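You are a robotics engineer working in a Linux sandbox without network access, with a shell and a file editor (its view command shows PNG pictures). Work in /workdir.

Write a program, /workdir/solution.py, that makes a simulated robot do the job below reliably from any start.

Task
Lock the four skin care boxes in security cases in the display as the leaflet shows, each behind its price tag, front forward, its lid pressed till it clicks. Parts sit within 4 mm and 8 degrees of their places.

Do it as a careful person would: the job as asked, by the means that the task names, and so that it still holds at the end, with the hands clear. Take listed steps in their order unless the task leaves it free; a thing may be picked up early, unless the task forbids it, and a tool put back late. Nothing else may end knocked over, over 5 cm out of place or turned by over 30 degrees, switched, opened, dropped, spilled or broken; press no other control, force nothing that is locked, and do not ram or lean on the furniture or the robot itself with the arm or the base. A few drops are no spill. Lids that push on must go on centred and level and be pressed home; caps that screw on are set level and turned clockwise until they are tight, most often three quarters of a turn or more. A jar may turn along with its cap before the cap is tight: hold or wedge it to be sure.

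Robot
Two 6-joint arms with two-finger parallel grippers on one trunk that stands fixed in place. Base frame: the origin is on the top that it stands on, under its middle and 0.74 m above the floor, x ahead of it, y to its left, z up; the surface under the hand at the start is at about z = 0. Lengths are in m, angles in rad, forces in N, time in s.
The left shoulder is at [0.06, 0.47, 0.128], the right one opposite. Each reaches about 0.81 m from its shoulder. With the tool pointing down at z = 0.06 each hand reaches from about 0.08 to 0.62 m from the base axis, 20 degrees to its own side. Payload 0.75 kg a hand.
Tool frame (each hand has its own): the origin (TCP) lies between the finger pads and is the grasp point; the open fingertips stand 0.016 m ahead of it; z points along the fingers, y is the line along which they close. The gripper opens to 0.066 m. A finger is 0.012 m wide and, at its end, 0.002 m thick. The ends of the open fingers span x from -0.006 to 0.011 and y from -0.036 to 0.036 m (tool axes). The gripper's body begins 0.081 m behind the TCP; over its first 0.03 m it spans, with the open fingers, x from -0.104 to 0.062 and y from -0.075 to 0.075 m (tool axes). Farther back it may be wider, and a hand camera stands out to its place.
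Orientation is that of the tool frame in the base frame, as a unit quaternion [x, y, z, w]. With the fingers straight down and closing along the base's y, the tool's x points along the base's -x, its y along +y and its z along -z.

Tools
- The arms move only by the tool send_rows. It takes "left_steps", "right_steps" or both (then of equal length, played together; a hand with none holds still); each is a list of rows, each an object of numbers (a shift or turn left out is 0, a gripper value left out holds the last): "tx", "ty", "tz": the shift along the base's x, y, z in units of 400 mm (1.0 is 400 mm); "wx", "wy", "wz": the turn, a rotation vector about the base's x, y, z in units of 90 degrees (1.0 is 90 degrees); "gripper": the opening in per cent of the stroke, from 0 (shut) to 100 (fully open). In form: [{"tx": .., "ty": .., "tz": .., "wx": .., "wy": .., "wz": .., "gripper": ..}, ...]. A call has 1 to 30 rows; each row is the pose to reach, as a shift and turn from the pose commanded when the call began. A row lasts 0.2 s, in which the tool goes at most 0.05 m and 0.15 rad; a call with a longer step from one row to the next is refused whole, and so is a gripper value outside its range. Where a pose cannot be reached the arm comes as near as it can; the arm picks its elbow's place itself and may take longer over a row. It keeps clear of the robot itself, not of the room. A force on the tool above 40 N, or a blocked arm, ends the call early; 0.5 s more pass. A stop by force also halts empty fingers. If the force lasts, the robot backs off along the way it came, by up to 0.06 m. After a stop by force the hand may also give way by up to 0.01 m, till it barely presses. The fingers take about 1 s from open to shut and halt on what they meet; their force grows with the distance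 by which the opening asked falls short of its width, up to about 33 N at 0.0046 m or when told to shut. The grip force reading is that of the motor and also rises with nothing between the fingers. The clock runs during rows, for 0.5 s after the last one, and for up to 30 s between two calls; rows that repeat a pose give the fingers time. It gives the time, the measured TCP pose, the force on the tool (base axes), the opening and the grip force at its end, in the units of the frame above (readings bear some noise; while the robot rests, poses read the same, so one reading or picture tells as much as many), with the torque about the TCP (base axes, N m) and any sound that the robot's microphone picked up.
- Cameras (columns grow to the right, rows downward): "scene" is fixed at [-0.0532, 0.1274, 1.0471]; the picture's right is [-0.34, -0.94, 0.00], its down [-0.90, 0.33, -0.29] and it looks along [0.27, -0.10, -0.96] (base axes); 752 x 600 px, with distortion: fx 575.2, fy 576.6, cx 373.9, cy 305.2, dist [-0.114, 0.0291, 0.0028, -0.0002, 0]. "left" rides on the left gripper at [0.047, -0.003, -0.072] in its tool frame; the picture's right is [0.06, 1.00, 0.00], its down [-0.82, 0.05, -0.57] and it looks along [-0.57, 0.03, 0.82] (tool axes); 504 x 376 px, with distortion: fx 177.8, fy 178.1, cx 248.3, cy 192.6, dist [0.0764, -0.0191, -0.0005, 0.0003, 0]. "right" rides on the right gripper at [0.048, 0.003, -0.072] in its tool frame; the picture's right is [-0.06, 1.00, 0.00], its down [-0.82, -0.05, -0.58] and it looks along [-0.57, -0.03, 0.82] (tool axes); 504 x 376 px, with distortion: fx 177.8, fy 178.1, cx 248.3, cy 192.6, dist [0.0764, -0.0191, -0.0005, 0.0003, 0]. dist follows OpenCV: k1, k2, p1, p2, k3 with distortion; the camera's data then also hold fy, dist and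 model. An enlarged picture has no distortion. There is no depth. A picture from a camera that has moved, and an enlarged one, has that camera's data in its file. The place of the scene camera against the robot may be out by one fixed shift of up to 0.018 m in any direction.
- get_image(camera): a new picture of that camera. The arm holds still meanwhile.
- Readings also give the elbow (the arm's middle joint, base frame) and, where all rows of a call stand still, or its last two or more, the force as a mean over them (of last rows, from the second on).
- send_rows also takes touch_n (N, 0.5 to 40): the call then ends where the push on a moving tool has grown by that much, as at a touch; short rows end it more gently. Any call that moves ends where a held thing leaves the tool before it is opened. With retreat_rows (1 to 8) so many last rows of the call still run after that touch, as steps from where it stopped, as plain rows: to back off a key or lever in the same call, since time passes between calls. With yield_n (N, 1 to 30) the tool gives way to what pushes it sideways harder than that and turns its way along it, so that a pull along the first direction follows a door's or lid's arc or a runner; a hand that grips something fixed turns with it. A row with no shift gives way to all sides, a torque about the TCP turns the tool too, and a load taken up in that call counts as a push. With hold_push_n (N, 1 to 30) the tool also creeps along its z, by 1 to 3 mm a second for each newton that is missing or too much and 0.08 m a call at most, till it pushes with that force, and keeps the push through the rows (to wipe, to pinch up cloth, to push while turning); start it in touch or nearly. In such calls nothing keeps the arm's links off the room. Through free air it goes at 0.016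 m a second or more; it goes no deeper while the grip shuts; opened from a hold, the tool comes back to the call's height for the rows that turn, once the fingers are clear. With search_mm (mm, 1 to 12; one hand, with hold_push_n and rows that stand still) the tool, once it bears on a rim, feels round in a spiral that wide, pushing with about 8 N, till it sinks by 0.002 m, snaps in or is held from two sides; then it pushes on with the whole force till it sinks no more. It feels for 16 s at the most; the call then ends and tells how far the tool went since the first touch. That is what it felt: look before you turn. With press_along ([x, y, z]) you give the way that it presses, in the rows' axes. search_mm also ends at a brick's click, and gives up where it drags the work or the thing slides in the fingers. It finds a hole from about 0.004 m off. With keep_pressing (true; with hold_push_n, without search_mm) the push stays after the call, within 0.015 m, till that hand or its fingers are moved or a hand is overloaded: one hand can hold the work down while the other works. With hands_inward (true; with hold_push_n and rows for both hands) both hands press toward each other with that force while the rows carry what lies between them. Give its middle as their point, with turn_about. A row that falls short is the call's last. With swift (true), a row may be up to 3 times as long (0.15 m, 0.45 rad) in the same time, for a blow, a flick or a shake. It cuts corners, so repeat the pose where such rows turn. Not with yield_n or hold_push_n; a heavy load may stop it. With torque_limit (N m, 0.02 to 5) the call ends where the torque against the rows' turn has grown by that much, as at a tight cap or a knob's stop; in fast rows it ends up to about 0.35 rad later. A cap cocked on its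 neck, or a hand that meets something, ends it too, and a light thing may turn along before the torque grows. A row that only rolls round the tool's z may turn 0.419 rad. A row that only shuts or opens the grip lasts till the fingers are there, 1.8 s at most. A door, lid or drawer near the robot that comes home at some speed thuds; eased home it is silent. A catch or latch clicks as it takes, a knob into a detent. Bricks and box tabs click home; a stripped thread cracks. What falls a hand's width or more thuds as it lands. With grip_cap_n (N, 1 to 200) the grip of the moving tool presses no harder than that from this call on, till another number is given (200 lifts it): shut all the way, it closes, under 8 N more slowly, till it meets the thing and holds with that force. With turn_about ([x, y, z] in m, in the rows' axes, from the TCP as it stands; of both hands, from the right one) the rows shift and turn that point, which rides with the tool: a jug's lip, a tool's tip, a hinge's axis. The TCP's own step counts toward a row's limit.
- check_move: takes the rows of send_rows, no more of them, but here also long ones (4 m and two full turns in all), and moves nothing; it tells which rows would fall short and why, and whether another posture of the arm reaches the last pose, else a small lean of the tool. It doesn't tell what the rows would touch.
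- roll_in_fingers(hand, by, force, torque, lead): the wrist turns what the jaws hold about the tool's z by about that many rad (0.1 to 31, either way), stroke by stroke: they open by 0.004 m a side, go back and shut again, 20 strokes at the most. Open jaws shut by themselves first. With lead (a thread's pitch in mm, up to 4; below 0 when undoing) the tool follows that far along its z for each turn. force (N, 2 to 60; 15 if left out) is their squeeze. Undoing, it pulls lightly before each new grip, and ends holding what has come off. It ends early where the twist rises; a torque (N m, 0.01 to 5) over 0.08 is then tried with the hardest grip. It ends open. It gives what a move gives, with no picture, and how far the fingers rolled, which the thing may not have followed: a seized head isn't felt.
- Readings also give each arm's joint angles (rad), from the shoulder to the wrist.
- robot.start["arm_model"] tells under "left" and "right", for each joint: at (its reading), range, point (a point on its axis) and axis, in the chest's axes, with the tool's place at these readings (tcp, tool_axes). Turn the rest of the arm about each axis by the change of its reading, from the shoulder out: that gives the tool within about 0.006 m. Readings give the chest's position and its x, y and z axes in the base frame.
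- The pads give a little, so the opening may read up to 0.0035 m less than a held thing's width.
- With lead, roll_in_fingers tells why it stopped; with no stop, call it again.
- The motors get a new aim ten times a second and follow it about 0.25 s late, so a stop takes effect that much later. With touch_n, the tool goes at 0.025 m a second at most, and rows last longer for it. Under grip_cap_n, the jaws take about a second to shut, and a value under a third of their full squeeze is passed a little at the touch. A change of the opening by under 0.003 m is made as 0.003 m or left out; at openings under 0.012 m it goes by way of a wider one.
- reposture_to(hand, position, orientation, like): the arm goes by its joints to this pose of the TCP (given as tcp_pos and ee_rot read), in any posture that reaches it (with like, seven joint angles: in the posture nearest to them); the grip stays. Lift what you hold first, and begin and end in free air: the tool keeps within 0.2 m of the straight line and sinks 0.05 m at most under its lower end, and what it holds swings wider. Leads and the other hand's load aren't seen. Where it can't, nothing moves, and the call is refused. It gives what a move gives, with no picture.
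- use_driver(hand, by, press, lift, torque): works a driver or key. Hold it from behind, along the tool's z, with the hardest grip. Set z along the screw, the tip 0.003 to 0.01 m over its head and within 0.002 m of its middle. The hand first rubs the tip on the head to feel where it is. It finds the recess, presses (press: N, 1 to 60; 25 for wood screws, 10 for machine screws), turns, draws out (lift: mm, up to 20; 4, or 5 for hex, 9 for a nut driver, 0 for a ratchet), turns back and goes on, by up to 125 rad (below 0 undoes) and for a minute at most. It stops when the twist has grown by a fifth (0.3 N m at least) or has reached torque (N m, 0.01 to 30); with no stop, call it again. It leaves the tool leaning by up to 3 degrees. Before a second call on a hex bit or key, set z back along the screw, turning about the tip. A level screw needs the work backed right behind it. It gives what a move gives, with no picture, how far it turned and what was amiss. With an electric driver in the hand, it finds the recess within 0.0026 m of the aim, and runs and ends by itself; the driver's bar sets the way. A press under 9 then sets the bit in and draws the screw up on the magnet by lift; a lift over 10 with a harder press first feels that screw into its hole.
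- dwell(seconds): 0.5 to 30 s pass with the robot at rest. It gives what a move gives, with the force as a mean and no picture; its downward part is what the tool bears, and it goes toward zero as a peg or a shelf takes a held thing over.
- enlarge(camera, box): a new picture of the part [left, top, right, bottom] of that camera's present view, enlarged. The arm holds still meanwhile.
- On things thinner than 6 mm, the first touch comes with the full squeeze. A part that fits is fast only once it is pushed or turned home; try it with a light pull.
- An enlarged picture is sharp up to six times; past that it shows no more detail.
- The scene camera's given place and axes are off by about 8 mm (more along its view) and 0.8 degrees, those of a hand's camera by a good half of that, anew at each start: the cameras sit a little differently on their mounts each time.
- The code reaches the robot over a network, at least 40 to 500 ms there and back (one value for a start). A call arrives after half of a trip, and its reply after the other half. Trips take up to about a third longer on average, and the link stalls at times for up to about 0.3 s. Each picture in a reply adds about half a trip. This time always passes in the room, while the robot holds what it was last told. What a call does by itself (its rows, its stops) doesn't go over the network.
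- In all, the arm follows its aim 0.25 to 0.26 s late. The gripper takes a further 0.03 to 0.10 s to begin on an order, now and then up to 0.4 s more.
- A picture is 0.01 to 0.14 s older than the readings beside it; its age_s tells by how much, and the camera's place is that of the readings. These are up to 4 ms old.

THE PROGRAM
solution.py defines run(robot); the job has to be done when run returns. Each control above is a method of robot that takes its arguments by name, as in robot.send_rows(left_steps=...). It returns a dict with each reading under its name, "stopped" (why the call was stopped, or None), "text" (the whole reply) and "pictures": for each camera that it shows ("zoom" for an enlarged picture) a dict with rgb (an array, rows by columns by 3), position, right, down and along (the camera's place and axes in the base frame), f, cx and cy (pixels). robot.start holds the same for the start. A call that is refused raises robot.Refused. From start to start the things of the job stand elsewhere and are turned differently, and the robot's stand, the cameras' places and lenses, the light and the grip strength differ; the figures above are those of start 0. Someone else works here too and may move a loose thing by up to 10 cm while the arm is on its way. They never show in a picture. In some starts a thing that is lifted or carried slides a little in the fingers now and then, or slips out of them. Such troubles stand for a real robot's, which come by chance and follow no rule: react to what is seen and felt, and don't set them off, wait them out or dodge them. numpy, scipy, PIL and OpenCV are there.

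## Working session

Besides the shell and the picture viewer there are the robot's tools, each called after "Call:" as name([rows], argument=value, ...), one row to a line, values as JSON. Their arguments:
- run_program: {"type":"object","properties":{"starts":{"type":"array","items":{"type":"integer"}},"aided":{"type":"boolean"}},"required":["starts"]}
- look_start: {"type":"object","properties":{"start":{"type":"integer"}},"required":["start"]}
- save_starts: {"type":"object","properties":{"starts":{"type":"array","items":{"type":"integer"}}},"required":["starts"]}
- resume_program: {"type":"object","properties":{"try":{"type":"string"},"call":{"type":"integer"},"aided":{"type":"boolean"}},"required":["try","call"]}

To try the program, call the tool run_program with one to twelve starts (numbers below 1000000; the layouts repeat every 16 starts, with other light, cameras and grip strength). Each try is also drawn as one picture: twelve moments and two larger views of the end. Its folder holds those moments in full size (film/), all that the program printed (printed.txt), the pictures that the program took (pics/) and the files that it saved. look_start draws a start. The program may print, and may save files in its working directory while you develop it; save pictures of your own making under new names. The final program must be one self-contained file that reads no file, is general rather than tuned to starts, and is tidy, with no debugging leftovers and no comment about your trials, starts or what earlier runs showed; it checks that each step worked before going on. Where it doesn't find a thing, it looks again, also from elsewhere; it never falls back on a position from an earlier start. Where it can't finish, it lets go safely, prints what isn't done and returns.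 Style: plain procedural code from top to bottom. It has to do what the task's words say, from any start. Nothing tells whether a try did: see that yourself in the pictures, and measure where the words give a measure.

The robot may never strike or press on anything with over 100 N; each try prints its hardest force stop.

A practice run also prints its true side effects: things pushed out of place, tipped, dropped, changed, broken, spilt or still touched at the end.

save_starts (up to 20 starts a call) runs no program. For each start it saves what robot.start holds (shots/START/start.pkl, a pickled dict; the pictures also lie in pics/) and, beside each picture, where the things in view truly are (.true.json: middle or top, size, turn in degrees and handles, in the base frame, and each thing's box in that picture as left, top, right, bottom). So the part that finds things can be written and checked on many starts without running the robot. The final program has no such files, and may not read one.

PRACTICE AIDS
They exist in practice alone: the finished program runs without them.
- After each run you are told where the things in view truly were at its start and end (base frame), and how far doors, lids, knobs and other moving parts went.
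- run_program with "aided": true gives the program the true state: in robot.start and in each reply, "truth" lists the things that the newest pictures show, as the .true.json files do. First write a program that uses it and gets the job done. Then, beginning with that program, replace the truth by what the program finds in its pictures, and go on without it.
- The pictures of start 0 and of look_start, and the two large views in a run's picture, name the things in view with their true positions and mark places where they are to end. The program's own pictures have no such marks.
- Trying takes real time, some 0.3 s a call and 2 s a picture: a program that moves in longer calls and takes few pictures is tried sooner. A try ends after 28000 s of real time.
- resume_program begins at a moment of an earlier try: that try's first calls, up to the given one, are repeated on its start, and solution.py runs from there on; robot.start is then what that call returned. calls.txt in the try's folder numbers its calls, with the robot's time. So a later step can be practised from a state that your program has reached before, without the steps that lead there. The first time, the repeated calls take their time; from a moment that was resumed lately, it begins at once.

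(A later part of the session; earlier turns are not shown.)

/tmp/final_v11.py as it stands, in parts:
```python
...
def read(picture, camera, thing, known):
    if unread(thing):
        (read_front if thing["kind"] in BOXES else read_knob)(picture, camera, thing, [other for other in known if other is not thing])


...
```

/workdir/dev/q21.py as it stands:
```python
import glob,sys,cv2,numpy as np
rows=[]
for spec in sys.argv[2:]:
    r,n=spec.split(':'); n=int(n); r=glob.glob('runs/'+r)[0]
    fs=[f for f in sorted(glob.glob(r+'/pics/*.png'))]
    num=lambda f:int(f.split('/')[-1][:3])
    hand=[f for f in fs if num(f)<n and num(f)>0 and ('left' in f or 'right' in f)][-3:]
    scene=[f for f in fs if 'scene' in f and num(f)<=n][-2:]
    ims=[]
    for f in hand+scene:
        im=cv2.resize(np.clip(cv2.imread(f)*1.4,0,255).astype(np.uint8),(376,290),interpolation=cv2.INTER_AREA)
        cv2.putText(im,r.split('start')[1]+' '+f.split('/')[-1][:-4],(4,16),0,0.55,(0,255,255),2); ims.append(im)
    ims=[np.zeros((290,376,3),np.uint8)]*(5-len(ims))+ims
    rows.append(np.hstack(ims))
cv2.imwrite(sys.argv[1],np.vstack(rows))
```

```bash
cd /workdir && sed -n 965,1018p solution.py; echo ...; sed -n 1560,2171p solution.py | head -c 27000
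```

```text
def reading(job, hand):
    return pose(job["reply"][hand + "_tcp_pos"], Rotation.from_quat(job["reply"][hand + "_ee_rot"]).as_matrix())


def reposture(job, hand, T):
    """Go to a pose in free air, a long swing by stages; the pose commanded is then known exactly."""
    start, end, side = joint_angles(hand, reading(job, hand)), joint_angles(hand, T), -np.sign(SHOULDER[hand][1])
    job[hand]["synced"] = False
    for q in np.linspace(start, end, int(abs(end[0] - start[0]) / 1.2) + 2)[1:]:
        T = tool_pose(hand, q)
        job["reply"] = job["robot"].reposture_to(hand=hand, position=T[:3, 3].tolist(),
                                                 orientation=Rotation.from_matrix(T[:3, :3]).as_quat().tolist(),
                                                 like=np.insert(q * [side, 1, 1, side, 1, side], 2, 0).tolist())
        job[hand]["command"] = T
    job[hand]["synced"] = True


def rows_to(start, poses):
    """Rows from a commanded pose through these poses; past half a turn, they keep turning the same way."""
    steps = [offset(T, start) for T in poses]
    for before, step in zip(steps, steps[1:]):
        step[3:] -= 2 * np.pi * unit(step[3:]) * (norm(step[3:] - before[3:]) > np.pi)
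    return [dict(zip(("tx", "ty", "tz", "wx", "wy", "wz"), (step / np.repeat([0.4, np.pi / 2], 3)).tolist())) for step in steps]


def send(job, hand, commands, opening=None):
    """Play commanded poses, with more rows between those that lie too far apart."""
    arm = job[hand]
    poses = []
    for T in commands:
        last = poses[-1] if poses else arm["command"]
        d = offset(T, last)
        n = int(max(norm(d[:3]) / 0.049, norm(d[3:]) / 0.148)) + 1
        poses += [nudged(last, d * (i + 1) / n) for i in range(n)]
    while poses:
        batch = list(itertools.takewhile(lambda T: norm(offset(T, arm["command"])[3:]) < 2.9, poses[:30]))
        rows = rows_to(arm["command"], batch)
        if opening is not None:
            for row in rows:
                row["gripper"] = float(np.clip(100 * opening / STROKE, 0, 100))
        reply = job["reply"] = job["robot"].send_rows(**{hand + "_steps": rows})
        arm["command"], poses = batch[-1], poses[len(batch):]
        if arm["load"] and any(sound in str(reply.get("heard")) for sound in ("snap", "click")):
            arm["load"]["clicked"] = True
        if "out of reach" in reply["text"]:
            arm["failed"].append(true_tool(hand, joint_angles(hand, batch[-1]), arm["errors"]))
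        if reply["stopped"] or "out of reach" in reply["text"]:
            for side in HANDS if reply["stopped"] else [hand]:
                job[side].update(command=reading(job, side), synced=False)
            raise Trouble("the %s arm fell short: %s" % (hand, reply["stopped"] or "out of reach"))


...
    if not options:
        return []
    kind, (spots, free) = thing["kind"], free_spots(job, thing)
    near = SHOULDER[min(HANDS, key=lambda hand: norm(SHOULDER[hand] - goal_pose(job, kind, slot)[:3, 3]))]
    able = SHOULDER[min(options, key=lambda option: option["cost"])["hand"]]
    plans, fixed = [], obstacles(job, [thing])
    for turns in range(3):
        stretch = sum(np.maximum(0, np.abs(norm(spots - shoulder) - 0.38) - 0.1) for shoulder in ([able] if turns else [near, able]))
        chosen, sides = [], [R for R in SIDES if turns_to_go(kind, up_axis(R)) == turns]
        for spot in spots[np.argsort(stretch - 0.7 * free + 0.1 * norm(spots - thing["pose"][:3, 3]))]:
            if len(chosen) < 7 and all(norm(spot - other) > 0.05 for other in chosen):
                chosen.append(spot)
        for spot, turn in itertools.product(chosen if not plans else [], np.arange(0, 360, 45) * DEG):
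            goals = [pose(spot + UP * half_height(kind, R), rot_z(turn) @ R) for R in sides]
            plans += with_goals(job, options, goals, 0.02, fixed, most_lean(kind, None))[:1]
    rated_plans = []
    for plan in sorted(plans, key=lambda plan: plan["cost"]):
        if sum(plan["helps"] for plan in rated_plans) < 12:
            onward = onward_cost(without(job, thing), kind, plan["goal"], slot)
            rated_plans.append(dict(plan, slot=None, cost=plan["cost"] + 2 + min(onward, 12), helps=onward < np.inf))
    return rated_plans


def carrying(thing, grip, width):
    return hand_blocks(width) + [(inverse(grip), SIZE[thing["kind"]])]


def workable(job, plan):
    """Whether there is a way from the grip to the goal."""
    thing, grip = plan["thing"], plan["grip"]
    rise = 0.015 + (0 if plan["slot"] is None else entry_depth(thing["kind"], plan["slot"]))
    return route(job, plan["hand"], shifted(thing["pose"] @ grip, UP * 0.01), shifted(plan["goal"] @ grip, UP * rise),
                 carrying(thing, grip, plan["width"]), obstacles(job, [thing])) is not None


def slot_for(kind):
    return next(slot for slot in range(len(POCKETS)) if kind in parts_of(slot))


def preference(job, plan):
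    """Cheap plans first; among like ones, the hand that is out and the low parts, which tall ones would hem in."""
    tall = plan["slot"] is not None and POCKETS[plan["slot"]][1] == "tall"
    return plan["cost"] + 0.3 * job[plan["hand"]]["parked"] + 2.8 * tall + plan["thing"].get("failures", 0)


def best_of(job, plans, limit=np.inf):
    ranked = sorted((plan for plan in plans if plan["cost"] < limit), key=lambda plan: preference(job, plan))
    return next((plan for plan in ranked[:12] if workable(job, plan)), None)


def clearing_plan(job, stuck, slot):
    """A way to set aside a part that keeps a thing from being taken or from its slot."""
    places = np.array([stuck["pose"][:2, 3], goal_pose(job, stuck["kind"], slot)[:2, 3]])
    movable = [other for other in uncovered(job) if other is not stuck and (other.get("slot") is None or "case" in other["kind"])]
    if stuck.get("held") or not pick_options(dict(job, things=[thing for thing in job["things"] if not among(thing, movable)]), stuck):
        return None
    stuck["failures"] = stuck.get("failures", 0) + 1
    movable.sort(key=lambda other: (not pick_options(without(job, other), stuck), norm(places - other["pose"][:2, 3]).min()))
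    plans = (best_of(job, detour_plans(job, other, slot_for(other["kind"]), pick_options(job, other))) for other in movable[:4])
    return next(filter(None, plans), None)


def plan_move(job, pairs):
    """The best way to bring one of these things to its slot; else to a better place on the table; else to clear a neighbour away."""
    options = {id(thing): pick_options(job, thing) for thing, _ in pairs}
    due = [(thing, slot) for thing, slot in pairs if lacking(job, slot)[0] == thing["kind"] and not thing.get("held")]
    plans = [plan for thing, slot in due for plan in direct_plans(job, thing, slot, options[id(thing)])]
    plan = best_of(job, plans, 3.3) or best_of(job, plans + [
        plan for thing, slot in pairs for plan in detour_plans(job, thing, slot, options[id(thing)])
        if plan["helps"] or thing.get("held") or thing.get("tumbled")]) or clearing_plan(job, *pairs[0])
    if not plan:
        raise Trouble("no way to move the " + pairs[0][0]["kind"])
    return plan


# ---------------------------------------------------------------- moving among the things

def other_hand(hand):
    return HANDS[1 - HANDS.index(hand)]


def glide(job, hand, T, speed=0.06):
    """Straight to a true pose nearby."""
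    follow(job, hand, timed(hand, straight(job, hand, tool_now(job, hand), T), speed))


def travel(job, hand, T, opening=None, lowest=0.0):
    """To a true pose, over whatever stands between."""
    arm, width = job[hand], max(job["reply"][hand + "_width"], opening or 0)
    moving = carrying(arm["load"], arm["grip"], width) if arm["load"] else hand_blocks(width)
    legs = route(job, hand, tool_now(job, hand), T, moving, obstacles(job), lowest)
    if legs is None:
        raise Trouble("no clear way for the %s arm" % hand)
    arm["parked"] = False
    if legs:
        paths = [timed(hand, leg, 0.17) for leg in legs]
        follow(job, hand, np.concatenate([np.r_[path, path[-1:]] for path in paths])[:-1], opening)


def berths(hand):
    """The poses in which a hand can wait: close beside its foot, or swung back and stretched."""
    turns = [(rot_z(swing * np.sign(SHOULDER[hand][1])), reach) for swing, reach in ((1.23, 0.245), (1.7, 0.4), (2.2, 0.42), (2.7, 0.42))]
    return [pose(SHOULDER[hand] * [1, 1, 0] + R @ (reach, 0, 0.3), R @ rot_y(np.pi)) for R, reach in turns]


def best_berth(hand, picture):
    """The berth in which an arm hides least of the table from the scene camera; of like ones, the first."""
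    spots = project(picture, picture["given"], TABLE[30:145:3, 28:-28:3] + UP * 0.02)[0]
    covers = [covered_by(picture, picture["given"], arm_chain(hand, joint_angles(hand, T))) for T in berths(hand)]
    hides = [in_view(dict(free=cover & picture["free"]), spots).mean() + 0.006 * i for i, cover in enumerate(covers)]
    return berths(hand)[np.argmin(hides)]


def park(job, hand):
    """Out of the way of the other arm and of the scene camera."""
    arm = job[hand]
    if not arm["parked"]:
        try:
            travel(job, hand, arm["berth"], lowest=0.2)
        except Trouble:
            now = tool_now(job, hand)
            glide(job, hand, shifted(now, UP * max(0, 0.2 - now[2, 3])))
            reposture(job, hand, berths(hand)[0])
            arm["synced"] = False
    if not arm["synced"]:
        reposture(job, hand, arm["berth"])
    arm["parked"] = True


def set_opening(job, hand, opening):
    send(job, hand, [job[hand]["command"]], opening)
    return job["reply"][hand + "_width"]


def grasping(job, hand, width):
    """Shut the fingers and tell whether they stop at this width."""
    return -4.5 * MM < set_opening(job, hand, 0) - width < 2 * MM


def see(job, hand, thing):
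    """Look, and make sure that a thing is where it is thought to be."""
    if not look(job, hand, [thing]) or not confirmed(thing):
        lose(job, thing)
        raise Trouble("the %s is not seen where it was" % thing["kind"])


# ---------------------------------------------------------------- taking and setting down

STIFFNESS = np.array([90.0, 190.0, 190.0, 20.0, 35.0, 10.0])
FINGERTIPS = np.array([(-6, 0, 17), (11, 0, 17)]) * MM
# On its way down a lid's skirt passes the box's top, then its inner ledge does, then the skirt passes the case's rim.
# For each: the heights above its seat before and after, and how closely it is lined up.
LID_STAGES = np.array([(29, 20, 1.1), (19, 12, 1), (12, 3, 0.8)]) * MM
# By this much a held lid's dark outline looks nearer to the hand's camera than the lid is.
LID_NEARER = 0.55 * MM


def pick(job, plan):
    hand, thing, grip, width = plan["hand"], plan["thing"], plan["grip"], plan["width"]
    arm = job[hand]
    arm["opening"] = min(STROKE, width + 0.02)
    park(job, other_hand(hand))
    if not arm["synced"]:
        park(job, hand)
    rise = hover_rise(thing, thing["pose"] @ grip)
    for _ in range(4):
        unsure = doubt_at(job, hand, joints_for(job, hand, thing["pose"] @ grip)) > 3.5 * MM
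        travel(job, hand, shifted(thing["pose"] @ grip, UP * (rise + 0.04 * unsure)), arm["opening"])
        see(job, hand, thing)
        miss = offset(tool_now(job, hand), shifted(thing["pose"] @ grip, UP * rise))
        if norm(miss[:3]) < 4 * MM and norm(miss[3:]) < 3 * DEG:
            break
    for speed in (0.09, 0.06, 0.06):
        glide(job, hand, thing["pose"] @ grip, speed)
        see(job, hand, thing)
        miss = offset(tool_now(job, hand), thing["pose"] @ grip)
        if norm(miss[:3]) < 2.5 * MM and norm(miss[3:]) < 2 * DEG:
            break
    if norm(miss[:3]) > 6 * MM or not grasping(job, hand, width):
        arm["failed"].append(thing["pose"] @ grip)
        raise Trouble("the fingers did not close on the " + thing["kind"])
    thing.update(held=True, slot=None, clicked=False)
    along_pads = [1, 0, 1] * (inverse(thing["pose"] @ grip) @ tool_now(job, hand))[:3, 3]
    arm.update(load=thing, grip=grip @ pose(along_pads), width=width, setbacks=0)


def lift(job, hand):
    """Raise a load and see that it has come along.  From close beside the arm's foot it is drawn away first."""
    arm, T = job[hand], tool_now(job, hand)
    load, blocks = arm["load"], carrying(arm["load"], arm["grip"], arm["width"])
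    if clearance([T], blocks[-1:], FOOT_ROOM) < 8 * MM:
        away = unit((load["pose"][:3, 3] - SHOULDER[hand]) * [1, 1, 0])
        ways = [shifted(T, rot_z(a) @ away * by + UP * 2 * MM) for by in (0.012, 0.02, 0.028) for a in (0, -0.8, 0.8)]
        T = max(ways, key=lambda T: min(clearance([T], blocks[-1:], FOOT_ROOM, 0.012), clearance([T], blocks, obstacles(job)[1:])))
        glide(job, hand, T, 0.04)
    glide(job, hand, shifted(T, UP * hover_rise(load, T)), 0.15)
    look(job, hand)
    if not confirmed(load):
        raise Trouble("the %s is not seen in the fingers" % load["kind"])


def see_load(job, plan):
    """Look at the held thing and at its slot; where it has slid in the fingers, make sure that the plan still works."""
    hand, thing, parts = plan["hand"], plan["thing"], in_slot(job, plan["slot"])
    placed = look(job, hand, [thing, display_of(job)] + parts)
    if not confirmed(thing) or not placed and plan["slot"] is not None:
        raise Trouble("the %s is not seen in the fingers and over its place" % thing["kind"])
    slide = offset(job[hand]["grip"], plan["grip"])
    if norm(slide[:3]) > 5 * MM or norm(slide[3:]) > 4 * DEG:
        plan["grip"] = job[hand]["grip"]
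        if not with_goals(job, [plan], [plan["goal"]], 0.02, obstacles(job, parts), most_lean(thing["kind"], plan["slot"])):
            raise Trouble("the %s slid in the fingers" % thing["kind"])


def seat_of(job, plan):
    """The planned goal, moved to where the slot's case truly stands."""
    goal = plan["goal"]
    for case in in_slot(job, plan["slot"])[:1]:
        nominal = goal_pose(job, case["kind"], plan["slot"])
        d = min((offset(case["pose"] @ S, nominal) for S in symmetries(case["kind"])), key=lambda d: abs(d[5]))
        goal = nudged(goal, d * [1, 1, 0, 0, 0, 1])
    return shifted(goal, (goal @ plan["grip"])[:3, 0] * [1, 1, 0] * LID_NEARER * ("lid" in plan["thing"]["kind"]))


def foot_gap(job, plan, height):
    """The nudge that takes the held thing's foot to this height over its seat, and how far its corners are out sideways."""
    thing, wanted = plan["thing"], shifted(seat_of(job, plan), UP * height)
    half = SIZE[thing["kind"]] / 2
    foot, corners = pose(-UP * half[2]), rectangle(0, 0, -half[2], half[0], half[1])
    return offset(wanted @ foot, thing["pose"] @ foot), norm((place(thing["pose"], corners) - place(wanted, corners))[:, :2]).max()


def trim(job, hand, gap):
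    """Close a small sideways gap of the load's foot by the waist and the wrist alone, which have little friction."""
    q, load, free = joints_now(job, hand), job[hand]["load"], [0, 3, 4, 5]
    foot = place(load["pose"], -UP * SIZE[load["kind"]][2] / 2)
    J = lever(foot - tool_now(job, hand)[:3, 3]) @ jacobian(hand, q)
    allowed = np.array([0.3 * MM, 0.3 * MM, 5 * MM, 0.8 * DEG, 0.8 * DEG, 0.4 * DEG])
    q[free] += np.linalg.lstsq(J[:, free] / allowed[:, None], gap / allowed, rcond=None)[0]
    follow(job, hand, [q])


def enter(job, plan, over, under, within):
    """Line the held thing up at one height above its seat, just over a rim, and take it down past that rim to another."""
    hand, kind = plan["hand"], plan["thing"]["kind"]
    for attempt in range(11):
        gap, sideways = foot_gap(job, plan, over)
        near = -3.5 * MM < gap[2] < 4 * MM and norm(gap[3:5]) < 2.2 * DEG and sideways < 5 * MM
        if sideways < within + attempt * 0.13 * MM and (near or gap[2] > 0) or gap[2] > 7.5 * MM and sideways < 2.5 * MM:
            break
        if near:
            trim(job, hand, gap)
        else:
            glide(job, hand, shifted(seat_of(job, plan), UP * over) @ job[hand]["grip"])
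        see_load(job, plan)
    else:
        raise Trouble("the %s does not line up with its place" % kind)
    for _ in range(2):
        glide(job, hand, shifted(tool_now(job, hand), foot_gap(job, plan, under)[0][:3]), 0.03)
        see_load(job, plan)
        gap, sideways = foot_gap(job, plan, under)
        if gap[2] > -4 * MM and sideways < 4 * MM:
            return
    raise Trouble("the %s does not go in" % kind)


def press(job, hand):
    """Push straight down, harder by steps, till the lid clicks.  The joints give like springs."""
    lid, rest = job[hand]["load"], job[hand]["command"]
    give, aim, felt = jacobian(hand, joints_now(job, hand))[2] / STIFFNESS, 0.0, 0.0
    while not lid["clicked"] and felt < 36 and aim < 70:
        aim += np.clip(0.45 * (35 - felt), 2.5, 14)
        send(job, hand, [tool_pose(hand, joint_angles(hand, rest) - give * share) for share in (aim - 2, aim, aim, aim)])
        felt = job["reply"][hand + "_force"][2]
    send(job, hand, [rest, rest])
    if not lid["clicked"]:
        raise Trouble("the lid did not click")


def let_go(job, hand, T, slot):
    """Open the fingers, take the load to rest at this pose, and rise from it."""
    arm, thing = job[hand], job[hand]["load"]
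    opening = min(STROKE, arm["width"] + 0.012)
    if set_opening(job, hand, opening) < opening - 5 * MM and thing["kind"] in BOXES and slot is not None:
        raise Trouble("the fingers are hemmed in")
    doubt = 0 if slot is not None else doubt_at(job, hand, joints_now(job, hand))
    thing.update(held=False, pose=T, cov=resting(1.2 + doubt / MM, 2), slot=slot, tumbled=not upright(T) or unread(thing) and thing.get("tumbled"))
    arm["load"] = None
    now = tool_now(job, hand)
    glide(job, hand, shifted(now, UP * hover_rise(thing, now)), 0.12)


def lock(job, plan):
    """Take a lid down over its box and press it home.  Once it has clicked, nothing but letting go is left."""
    hand, lid = plan["hand"], plan["thing"]
    try:
        for over, under, within in LID_STAGES:
            enter(job, plan, over, under, within)
        press(job, hand)
    except Trouble:
        if not lid["clicked"]:
            raise
        if tool_now(job, hand)[2, 3] > (seat_of(job, plan) @ job[hand]["grip"])[2, 3] + 4 * MM:
            glide(job, hand, seat_of(job, plan) @ job[hand]["grip"], 0.03)


def put(job, plan):
    hand, thing, slot = plan["hand"], plan["thing"], plan["slot"]
    arm, kind = job[hand], thing["kind"]
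    entry = 0 if slot is None else entry_depth(kind, slot)
    travel(job, hand, shifted(plan["goal"], UP * (entry + 0.015)) @ arm["grip"])
    see_load(job, plan)
    if slot is None:
        glide(job, hand, plan["goal"] @ arm["grip"], 0.04)
    elif "lid" in kind:
        lock(job, plan)
    else:
        enter(job, plan, entry + 5 * MM, entry - 5 * MM, 1.1 * MM)
        seat = seat_of(job, plan)
        rim = seat[2, 3] - SIZE[kind][2] / 2 + entry
        tips = place(seat @ arm["grip"], FINGERTIPS)[:, 2].min()
        glide(job, hand, shifted(seat, UP * max(0.7 * MM, rim + 11 * MM - tips)) @ arm["grip"])
    let_go(job, hand, seat_of(job, plan), slot)
    if not look(job, hand, [thing]) or thing["support"] < (0.35 if thing["clicked"] else 0.5):
        thing["missed"] = True
        raise Trouble("the %s is not seen where it was set down" % kind)


def set_aside(job, hand):
    """Set a load down as it hangs, on the free spot that the arm reaches best."""
    arm, now = job[hand], tool_now(job, hand)
    load, blocks = arm["load"], carrying(arm["load"], arm["grip"], STROKE)
    height = now[2, 3] - clearance([now], blocks, FIXED[:1], 1) + 2 * MM
    goals = [pose(spot + UP * height, rot_z(bearing(spot - SHOULDER[hand]) - bearing(now[:3, 3] - SHOULDER[hand])) @ now[:3, :3])
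             for spot in free_spots(job, load)[0]]
    goal = max(goals, key=lambda T: min(room(joints_for(job, hand, T)), 0.3) + 15 * clearance([T], blocks, obstacles(job)[1:])
               - abs(norm(T[:3, 3] - SHOULDER[hand]) - 0.4) - 0.2 * norm(T[:3, 3] - now[:3, 3]))
    travel(job, hand, shifted(goal, UP * 0.02))
    glide(job, hand, goal, 0.03)
    let_go(job, hand, goal @ inverse(arm["grip"]), None)
    load["missed"] = True


# ---------------------------------------------------------------- looking again

HEADINGS = np.arange(8) * np.pi / 4


def visit(job, point, headings, back, height, focus=()):
    """Take the hand that gets there best to where its camera looks at a point from one of these headings."""
    views = [(hand, pose(point * [1, 1, 0] + rot_z(a) @ (back, 0, height), rot_z(a) @ rot_x(np.pi))) for hand in HANDS for a in headings]
    views = [(hand, T) for hand, T in views if room(joints_for(job, hand, T)) > 0.06
             and clearance([T], hand_blocks(STROKE), obstacles(job)) > 0.02 and let_near(job, hand, T, 10 * MM)]
    if not views:
        return None
    hand, T = max(views, key=lambda view: min(room(joints_for(job, *view)), 0.5) - 0.1 * job[view[0]]["parked"])
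    park(job, other_hand(hand))
    travel(job, hand, T, STROKE, height)
    for thing in filter(confirmed, focus) if look(job, hand, focus) else ():
        read(job[hand]["picture"], job[hand]["eye"]["pose"], thing, on_table(job))
    return hand


def go_round(job, thing):
    """Look at a thing from its sides till its print or its knob tells which way round it is."""
    T, kind = thing["pose"], thing["kind"]
    axes = [2] if "lid" in kind else [1, 0] if SIZE[kind][0] == SIZE[kind][1] else [1]
    sides = [bearing(sign * T[:3, i]) for i in axes for sign in (-1, 1)]
    for (turn, height), side in itertools.product(((0, 0.15), (0.6, 0.15), (-0.6, 0.15), (0, 0.2)), sides):
        if unread(thing) and not thing.get("missed"):
            visit(job, thing["pose"][:3, 3], [side + turn], 0.1, height, [thing])
    if thing.get("missed") or unread(thing) and thing.get("failures", 0) < 2:
        raise Trouble("it is not seen which way round the %s is" % kind)


def absent(job):
    """The kinds of the things whose place isn't known, one entry a thing."""
    there = [thing["kind"] for thing in job["things"] if not thing.get("lost")]
    return [kind for kind in COUNT if kind != "leaflet" for _ in range(COUNT[kind] - there.count(kind))]


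def uncovered(job):
    """The parts that lie loose or uppermost in their slot."""
    return [thing for thing in parts_among(on_table(job)) if thing.get("slot") is None or in_slot(job, thing["slot"])[-1] is thing]


def lose(job, thing):
    """A thing is not where it was thought to be.  What was under it in its slot has to be looked at again."""
    slot = thing.get("slot")
    thing.update(lost=True, missed=False, slot=None, tumbled=thing.get("tumbled") or slot is not None)
    for other in in_slot(job, slot)[-1:]:
        other["missed"] = True


def take_in(job, thing, found):
    """Enter where a thing was found.  One that has fallen truly into its place may stay there."""
    lose(job, thing)
    before, kind, T = dict(thing), thing["kind"], found["pose"]
    tumbled = not upright(T) or "case" not in kind and (before["tumbled"] or "lid" in kind)
    thing.update(pose=T, cov=found["cov"] + resting(1, 1), lost=False, read=False, views=[], tumbled=tumbled)
    for slot in seats_for(job, kind) if "pose" in before and "display" not in absent(job) else ():
        goal = goal_pose(job, kind, slot)
        d = offset(turned_like(T, goal, kind), goal)
        if "case" in kind:
            seated = norm(d[:2]) < 2.5 * MM and abs(d[2]) < 4 * MM and norm(d[3:]) < 3 * DEG
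        elif kind in BOXES:
            seated = kind in parts_of(slot) and before.get("read") and norm(offset(before["pose"], goal)[3:]) < 25 * DEG
        else:
            seated = before.get("clicked")
        if seated and norm(d[:2]) < 4 * MM and abs(d[2]) < 7 * MM and norm(d[3:]) < 7 * DEG:
            thing.update(pose=goal, slot=slot, read=True, tumbled=False)
            in_slot(job, slot)[-2:][0]["missed"] = False


def check_in_scene(job, picture, thing):
    """See whether the scene camera shows a thing where it is thought to be; where that isn't plain, enlarge."""
    others, outline = on_table(without(job, thing)), silhouettes(picture, job["scene"]["pose"], [thing], 0)
    _, (new,) = fit([picture], job["scene"], [dict(thing, cov=resting(1, 1.5))], (2, 2), others)
    if (new["support"] < 0.8 or thing.get("missed")) and (outline & robot_cover(job, picture)).sum() < 0.3 * outline.sum():
        zoom = enlarged(job, picture, thing["pose"][:3, 3])
        _, (new,) = fit([zoom], job["scene"], [dict(thing, cov=thing["cov"] + resting(3, 4))], (10, 7, 4, 3, 2), others)
        if new["seen"] > 20:
            thing["missed"] = new["support"] < (0.45 if over_display(job, thing["pose"][:3, 3]) else 0.65)
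        if new["seen"] > 20 and not thing["missed"] and thing.get("slot") is None:
            thing.update(pose=new["pose"], cov=new["cov"] + resting(1.5, 1))


def examine(job, thing, fits):
    """Have a hand camera look at the likeliest fit from the far side, and rate all the fits anew."""
    before, point = dict(thing), fits[0]["pose"][:3, 3]
    away, height = bearing(point - job["scene"]["pose"][:3, 3]), max(0.16, point[2] + 0.11)
    try:
        thing.update(pose=fits[0]["pose"], lost=False, missed=True, slot=None)
        hand = visit(job, point, away + HEADINGS[:5] - np.pi / 2, 0.08, height) or visit(job, point, HEADINGS, 0.02, height + 0.04)
        if hand:
            fits = [cross_checked(without(job, thing), job[hand]["picture"], job[hand]["eye"], guess) for guess in fits]
            park(job, hand)
    finally:
        thing.update(pose=before["pose"], lost=before.get("lost"), missed=before.get("missed"), slot=before.get("slot"))
    return sorted(fits, key=lambda found: -found["merit"])


def find_again(job, picture, thing):
    """Search the scene camera's picture for a thing, and make sure of it from a second side."""
    fits = fits_in_scene(without(job, thing), picture, thing["kind"], 0.8 if thing.get("failures", 0) < 3 else 2)
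    fits = examine(job, thing, fits) if fits else []
    if fits and fits[0]["merit"] > 0.55:
        take_in(job, thing, fits[0])
        read(fits[0]["zoom"], job["scene"]["pose"], thing, on_table(job))


def survey(job):
    """Check the things in the scene camera's picture, and search it for those that are no longer where they were."""
    for hand in HANDS:
        park(job, hand)
    picture = picture_of(job, "scene")
    for thing in uncovered(job):
        check_in_scene(job, picture, thing)
    for thing in sorted(job["things"], key=lambda thing: not thing.get("lost")):
        if thing.get("missed") and not thing.get("lost"):
            check_in_scene(job, picture, thing)
        if thing.get("missed") and not thing.get("clicked") or thing.get("lost"):
            find_again(job, picture, thing)


def check_by_hand(job):
    """Have a hand camera look at the things that are in doubt.  True if they are all there."""
    doubted = [thing for thing in on_table(job) if thing.get("missed")]
    for thing in doubted:
        hand = visit(job, thing["pose"][:3, 3], HEADINGS, 0.02, 0.19, [thing])
        thing["missed"] = False
        if not (hand and confirmed(thing)) if thing.get("slot") is None else hand and thing["seen"] > 15 and thing["support"] < 0.35:
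            lose(job, thing)
    return not any(thing.get("lost") for thing in doubted)


def hunt(job):
    """Search with the hand cameras for what the scene camera doesn't show, first where it was last.  Each find is looked at again."""
    places = [thing["pose"][:3, 3] for thing in job["things"] if thing.get("lost")]
    places += [np.array([x, y * side, 0]) for side in (1, -1) for x, y in ((0.32, 0.1), (0.42, 0.28), (0.26, 0.34), (0.25, 0.5), (0.14, 0.15))]
    for headings, point in itertools.product((HEADINGS[::2], HEADINGS[1::2]), places):
        hand = visit(job, point, headings, 0.02, 0.19) if absent(job) else None
        fallen = any(thing.get("lost") and thing.get("tumbled") for thing in job["things"])
        for found in search(job[hand]["picture"], job[hand]["eye"], absent(job), on_table(job), 0.65, fallen) if hand else ():
            if found["seen"] > 17:
                lost = [thing for thing in job["things"] if thing.get("lost") and thing["kind"] == found["kind"]]
                thing = lost[0] if lost else dict(kind=found["kind"])
                job["things"] += [] if lost else [thing]
                take_in(job, thing, found)
                thing["missed"] = True
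        check_by_hand(job)


# ---------------------------------------------------------------- the job

MOST_FAILURES = 8


def begin(robot):
    """Clear the scene camera's view, find the things and calibrate the hands."""
    job = dict(robot=robot, reply=robot.start, things=[])
    for hand in HANDS:
        job[hand] = dict(errors=np.zeros(len(ERROR_SIZE)), doubt=np.diag(ERROR_SIZE ** 2), looked_at=np.zeros(6),
                         load=None, opening=STROKE, lag_up=LAG_UP.copy(), lag_down=LAG_DOWN.copy(), parked=True, failed=[],
                         command=reading(job, hand), berth=best_berth(hand, prepare(robot.start["pictures"]["scene"])))
        try:
            reposture(job, hand, berths(hand)[0])
            reposture(job, hand, job[hand]["berth"])
        except robot.Refused:
            job[hand]["parked"] = False
    first_survey(job)
    for hand in HANDS:
        at_start, picture = dict(job, reply=robot.start), prepare(robot.start["pictures"][hand])
        given = inverse(reading(at_start, hand)) @ picture["given"]
        mounts = [camera_mount(picture, given)]
        if mounts[0][0] < 0.8:
            mounts.append(camera_mount(picture_of(job, hand), given))
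        job[hand]["mount"] = max(mounts, key=lam
```

```bash
cd /workdir && sed -n 2078,2171p solution.py
```

```text
        look(at_start, hand, picture=picture)
    return job


def next_pairs(job):
    """The parts to move next, each with a slot that lacks it: a held one, a fallen one, else those of the first step that isn't finished."""
    loose = [thing for thing in parts_among(on_table(job)) if thing.get("slot") is None and thing.get("failures", 0) < MOST_FAILURES]
    strays = [thing for thing in loose if thing.get("tumbled") and thing.get("failures", 0) < 4]
    for thing in [thing for thing in job["things"] if thing.get("held")] + [thing for thing in strays if not upright(thing["pose"])]:
        return [(thing, slot) for slot in range(len(POCKETS)) if thing["kind"] in lacking(job, slot)]
    pairs = [(thing, slot) for slot in range(len(POCKETS)) for thing in loose if lacking(job, slot)[:1] == [thing["kind"]]]
    pairs = [(thing, slot) for thing, slot in pairs if len(in_slot(job, slot)) == min(len(in_slot(job, other)) for _, other in pairs)]
    return [pair for pair in pairs if among(pair[0], strays)] or pairs


def recover(job):
    """After a step that failed: rise clear and find out what the hands hold.  True if they are empty."""
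    for hand in HANDS:
        arm, load = job[hand], job[hand]["load"]
        if load and not grasping(job, hand, arm["width"]):
            load.update(pose=tool_now(job, hand) @ inverse(arm["grip"]), held=False, lost=True, tumbled=True)
            arm["load"] = load = None
        if not arm["parked"]:
            if not load:
                set_opening(job, hand, max(job["reply"][hand + "_width"], arm["opening"]))
            now = tool_now(job, hand)
            glide(job, hand, shifted(now, UP * max(0.01 * (now[2, 3] < 0.2), 0.16 - now[2, 3])))
        if load:
            arm["setbacks"] += 1
            if not arm["synced"]:
                reposture(job, hand, reading(job, hand))
            look(job, hand)
            if arm["setbacks"] < 3:
                return False
            set_aside(job, hand)
    return True


def look_over(job):
    """Make sure where all the things are."""
    for _ in range(3 * ("display" not in absent(job))):
        survey(job)
        if check_by_hand(job):
            break
    hunt(job)


def work(job):
    """Move part after part.  After any trouble, set down what is held and look everything over; so also at the end."""
    robot, troubled, checked = job["robot"], bool(absent(job)), False
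    for _ in range(70):
        thing = None
        try:
            if (troubled or any(other.get("missed") for other in on_table(job))) and recover(job):
                look_over(job)
                troubled = False
            pairs = [] if "display" in absent(job) else next_pairs(job)
            if not pairs and checked:
                return
            checked = not pairs
            troubled = troubled or checked
            for thing, _ in pairs:
                if unread(thing) and not thing.get("held"):
                    go_round(job, thing)
            if pairs:
                thing = pairs[0][0]
                plan = plan_move(job, pairs)
                thing = plan["thing"]
                if not thing.get("held"):
                    pick(job, plan)
                    lift(job, plan["hand"])
                put(job, plan)
                thing["failures"] = thing.get("failures", 0) + (not plan.get("helps", True))
        except (Trouble, robot.Refused):
            troubled = True
            if thing:
                thing["failures"] = thing.get("failures", 0) + 1


def run(robot):
    job = begin(robot)
    work(job)
    for hand in HANDS:
        try:
            if job[hand]["load"]:
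                set_aside(job, hand)
            park(job, hand)
        except (Trouble, robot.Refused) as trouble:
            print("Not done: the %s hand is not clear (%s)." % (hand, trouble))
    for slot, (_, _, box) in enumerate(POCKETS):
        for kind in lacking(job, slot):
            print("Not done: the %s is not in its place behind the %s tag." % (kind, box))
    if not any(lacking(job, slot) for slot in range(len(POCKETS))):
        print("All four boxes are locked in their cases.")
```

```bash
cd /workdir && cat > solution.py <<'E'
def run(robot):
    print(robot.start["stopped"])
    print(robot.start["text"])
E
echo probe in place
```

```text
probe in place
```

Call:
resume_program(try="058_start150005", call=194)

```text
start 150005: the program ran to its end; ended at 394 s after 0 calls; force stops 0; side effects: none; picture: runs/059_start150005/film.png
truly, at the start (base frame, m): tall security case middle [0.341, 0.385, 0.043], turned -76.0 degrees; serum box middle [0.166, -0.11, 0.049], turned -131.0 degrees; wide security case middle [0.427, 0.28, 0.025], turned -72.0 degrees; night cream box middle [0.441, -0.205, 0.031], turned -96.0 degrees; wide security case middle [0.374, -0.042, 0.025], turned -109.0 degrees; day cream box middle [0.36, 0.188, 0.031], turned 77.0 degrees; tall security case middle [0.432, -0.132, 0.043], turned -75.0 degrees; sun fluid box middle [0.323, 0.481, 0.049], turned -177.0 degrees; tall lock lid middle [0.168, 0.217, 0.017], turned -83.0 degrees; wide lock lid middle [0.218, 0.422, 0.017], turned 176.0 degrees; wide lock lid middle [0.156, -0.243, 0.017], turned -49.0 degrees; tall lock lid middle [0.224, -0.364, 0.017], turned -82.0 degrees; security case leaflet middle [0.58, 0.136, 0.133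], turned -92.0 degrees
truly, at the end (base frame, m): tall security case middle [0.265, 0.178, 0.051], turned 90.0 degrees; serum box middle [0.168, -0.104, 0.049], turned -128.0 degrees; wide security case middle [0.266, 0.105, 0.033], turned -90.0 degrees; night cream box middle [0.265, 0.104, 0.043], turned -90.0 degrees; wide security case middle [0.265, 0.016, 0.033], turned -90.0 degrees; day cream box middle [0.36, 0.188, 0.031], turned 77.0 degrees; tall security case middle [0.266, -0.056, 0.051], turned 90.0 degrees; sun fluid box middle [0.323, 0.481, 0.049], turned -177.0 degrees; tall lock lid middle [0.168, 0.217, 0.017], turned -83.0 degrees; wide lock lid middle [0.218, 0.422, 0.017], turned 176.0 degrees; wide lock lid middle [0.156, -0.243, 0.017], turned -49.0 degrees; shelf divider middle [0.335, -0.8, 0.037], turned -90.0 degrees; shelf divider middle [0.335, -0.842, 0.037], turned -90.0 degrees; shelf divider middle [0.335, -0.884, 0.037], turned -90.0 degrees; shelf ticket middle [0.26, -0.972, 0.03], turned -90.0 degrees; shelf ticket middle [0.31, -0.972, 0.03], turned -90.0 degrees
None
clock: 394.1
left_tcp_pos: [0.1666, -0.109, 0.1414]
left_ee_rot: [0.357, 0.923, -0.061, 0.132]
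left_force: [-0.5, 0.7, -0.6]
left_mean force: [-0.29, 0.87, -0.43]
left_moment: [-0.08, -0.01, 0.0]
left_width: 0.0
left_grip_force: 24.7
left_joint angles: [1.447, 0.719, 0.0, 0.791, -0.176, 1.4, 0.719]
left_elbow: [0.09, 0.229, 0.315]
right_tcp_pos: [0.146, -0.6921, 0.2994]
right_ee_rot: [0.589, 0.807, 0.031, 0.008]
right_force: [-1.4, 2.1, -0.9]
right_mean force: [-0.2, 0.97, -1.13]
right_moment: [-0.04, -0.07, 0.01]
right_width: 0.0522
right_grip_force: 0.1
right_joint angles: [-1.251, -0.358, 0.0, 1.698, 0.061, 1.826, 0.023]
right_elbow: [0.044, -0.4229, 0.43]
left joints allow a turn about the tool's z of: [3.665, -2.269]
chest position: [0.0, -0.0001, 0.128]
chest axes: [[1.0, 0.0, 0.0], [0.0, 1.0, 0.0], [0.0, 0.0, 1.0]]
```

Call:
resume_program(try="058_start150005", call=193)

```text
start 150005: the program ran to its end; ended at 393 s after 0 calls; force stops 0; side effects: none; picture: runs/060_start150005/film.png
truly, at the start (base frame, m): tall security case middle [0.341, 0.385, 0.043], turned -76.0 degrees; serum box middle [0.166, -0.11, 0.049], turned -131.0 degrees; wide security case middle [0.427, 0.28, 0.025], turned -72.0 degrees; night cream box middle [0.441, -0.205, 0.031], turned -96.0 degrees; wide security case middle [0.374, -0.042, 0.025], turned -109.0 degrees; day cream box middle [0.36, 0.188, 0.031], turned 77.0 degrees; tall security case middle [0.432, -0.132, 0.043], turned -75.0 degrees; sun fluid box middle [0.323, 0.481, 0.049], turned -177.0 degrees; tall lock lid middle [0.168, 0.217, 0.017], turned -83.0 degrees; wide lock lid middle [0.218, 0.422, 0.017], turned 176.0 degrees; wide lock lid middle [0.156, -0.243, 0.017], turned -49.0 degrees; tall lock lid middle [0.224, -0.364, 0.017], turned -82.0 degrees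; security case leaflet middle [0.58, 0.136, 0.133], turned -92.0 degrees
truly, at the end (base frame, m): tall security case middle [0.265, 0.178, 0.051], turned 90.0 degrees; serum box middle [0.168, -0.104, 0.049], turned -128.0 degrees; wide security case middle [0.266, 0.105, 0.033], turned -90.0 degrees; night cream box middle [0.265, 0.104, 0.043], turned -90.0 degrees; wide security case middle [0.265, 0.016, 0.033], turned -90.0 degrees; day cream box middle [0.36, 0.188, 0.031], turned 77.0 degrees; tall security case middle [0.266, -0.056, 0.051], turned 90.0 degrees; sun fluid box middle [0.323, 0.481, 0.049], turned -177.0 degrees; tall lock lid middle [0.168, 0.217, 0.017], turned -83.0 degrees; wide lock lid middle [0.218, 0.422, 0.017], turned 176.0 degrees; wide lock lid middle [0.156, -0.243, 0.017], turned -49.0 degrees; shelf divider middle [0.335, -0.8, 0.037], turned -90.0 degrees; shelf divider middle [0.335, -0.842, 0.037], turned -90.0 degrees; shelf divider middle [0.335, -0.884, 0.037], turned -90.0 degrees; shelf ticket middle [0.26, -0.972, 0.03], turned -90.0 degrees; shelf ticket middle [0.31, -0.972, 0.03], turned -90.0 degrees
stopped in row 4 (left hand): the held thing left the tool; the commanded pose is now the measured one
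clock: 393.2
left_tcp_pos: [0.1666, -0.109, 0.1414]
left_ee_rot: [0.357, 0.923, -0.061, 0.132]
left_force: [-0.5, 0.8, -0.7]
left_moment: [-0.07, -0.06, 0.0]
left_width: 0.0
left_grip_force: 24.5
left_joint angles: [1.447, 0.719, 0.0, 0.791, -0.176, 1.4, 0.719]
left_elbow: [0.0902, 0.229, 0.3149]
right_tcp_pos: [0.146, -0.6921, 0.2993]
right_ee_rot: [0.589, 0.807, 0.031, 0.008]
right_force: [-0.6, 0.6, -1.0]
right_moment: [-0.12, 0.01, 0.0]
right_width: 0.0522
right_grip_force: 0.1
right_joint angles: [-1.251, -0.358, 0.0, 1.698, 0.061, 1.826, 0.023]
right_elbow: [0.0441, -0.423, 0.4302]
left joints allow a turn about the tool's z of: [3.665, -2.269]
chest position: [0.0, -0.0001, 0.128]
chest axes: [[1.0, 0.0, 0.0], [0.0, 1.0, 0.0], [0.0, 0.0, 1.0]]
stopped in row 4 (left hand): the held thing left the tool; the commanded pose is now the measured one
```

```bash
cd /workdir && cp /tmp/final_v11.py solution.py && md5sum solution.py runs/058_start150005/solution.py && python -c "import ast;ast.parse(open('solution.py').read());print('parses')" && wc -l solution.py
for r in runs/051_* runs/052_* runs/058_*; do
  same=$(cmp -s $r/solution.py solution.py && echo final || echo OTHER)
  late=$(awk '$1>12 && /reposture_to/ {printf "%s ", $1}' $r/calls.txt)
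  echo "$r $same surveys=$(ls $r/pics/*_scene.png | wc -l) late_repostures=[$late] $(tail -1 $r/printed.txt)"
done
```

```text
7bfca6f4513e752656b02de3fe074ca8  solution.py
7bfca6f4513e752656b02de3fe074ca8  runs/058_start150005/solution.py
parses
2171 solution.py
runs/051_start10012 final surveys=4 late_repostures=[] All four boxes are locked in their cases.
runs/051_start1003 final surveys=5 late_repostures=[204 205 ] All four boxes are locked in their cases.
runs/051_start11005 final surveys=4 late_repostures=[] All four boxes are locked in their cases.
runs/051_start12014 final surveys=4 late_repostures=[] All four boxes are locked in their cases.
runs/051_start2004 final surveys=3 late_repostures=[] All four boxes are locked in their cases.
runs/051_start3013 final surveys=3 late_repostures=[] All four boxes are locked in their cases.
runs/051_start4006 final surveys=3 late_repostures=[] All four boxes are locked in their cases.
runs/051_start5015 final surveys=3 late_repostures=[] All four boxes are locked in their cases.
runs/051_start6008 final surveys=3 late_repostures=[] All four boxes are locked in their cases.
runs/051_start7001 final surveys=3 late_repostures=[] All four boxes are locked in their cases.
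runs/051_start8010 final surveys=4 late_repostures=[] All four boxes are locked in their cases.
runs/051_start9003 final surveys=3 late_repostures=[] All four boxes are locked in their cases.
runs/052_start100019 final surveys=4 late_repostures=[] All four boxes are locked in their cases.
runs/052_start110031 final surveys=3 late_repostures=[] All four boxes are locked in their cases.
runs/052_start120014 final surveys=6 late_repostures=[] All four boxes are locked in their cases.
runs/052_start130010 final surveys=3 late_repostures=[] All four boxes are locked in their cases.
runs/052_start20000 final surveys=3 late_repostures=[] All four boxes are locked in their cases.
runs/052_start30001 final surveys=3 late_repostures=[] All four boxes are locked in their cases.
runs/052_start40002 final surveys=3 late_repostures=[] All four boxes are locked in their cases.
runs/052_start50003 final surveys=3 late_repostures=[] All four boxes are locked in their cases.
runs/052_start60015 final surveys=5 late_repostures=[] All four boxes are locked in their cases.
runs/052_start70016 final surveys=4 late_repostures=[] All four boxes are locked in their cases.
runs/052_start80017 final surveys=5 late_repostures=[] All four boxes are locked in their cases.
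runs/052_start90018 final surveys=3 late_repostures=[] All four boxes are locked in their cases.
runs/058_start140004 final surveys=3 late_repostures=[] All four boxes are locked in their cases.
runs/058_start150005 final surveys=5 late_repostures=[200 201 ] All four boxes are locked in their cases.
runs/058_start160006 final surveys=4 late_repostures=[] All four boxes are locked in their cases.
runs/058_start170008 final surveys=4 late_repostures=[] All four boxes are locked in their cases.
runs/058_start180009 final surveys=3 late_repostures=[] All four boxes are locked in their cases.
runs/058_start190014 final surveys=3 late_repostures=[] All four boxes are locked in their cases.
```

```bash
cd /workdir && ls runs/058_start150005/pics/*_scene.png runs/058_start160006/pics/*_scene.png runs/058_start170008/pics/*_scene.png | xargs -n1 echo; n=$(ls runs/058_start150005/pics/*_scene.png | sed 's/.*\///;s/_.*//' | awk '$1+0>19 && $1+0!=237' | head -1); echo other survey at picture $n; python dev/q21.py view/rec5.png 058_start150005:$((10#$n))
```

```text
runs/058_start150005/pics/000_scene.png
runs/058_start150005/pics/010_scene.png
runs/058_start150005/pics/019_scene.png
runs/058_start150005/pics/237_scene.png
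runs/058_start150005/pics/629_scene.png
runs/058_start160006/pics/000_scene.png
runs/058_start160006/pics/008_scene.png
runs/058_start160006/pics/073_scene.png
runs/058_start160006/pics/615_scene.png
runs/058_start170008/pics/000_scene.png
runs/058_start170008/pics/008_scene.png
runs/058_start170008/pics/030_scene.png
runs/058_start170008/pics/442_scene.png
other survey at picture 629
```

View /workdir/view/rec5.png

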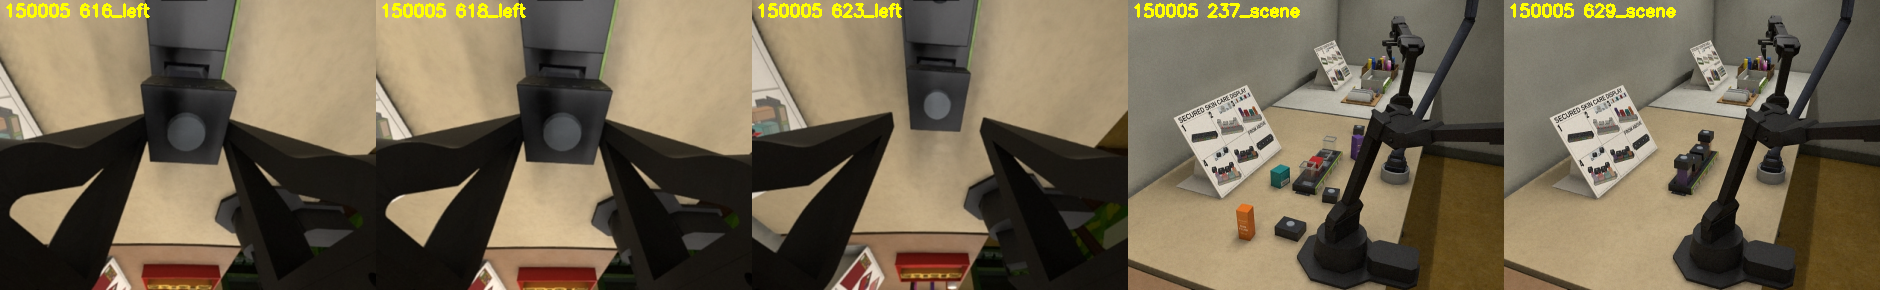

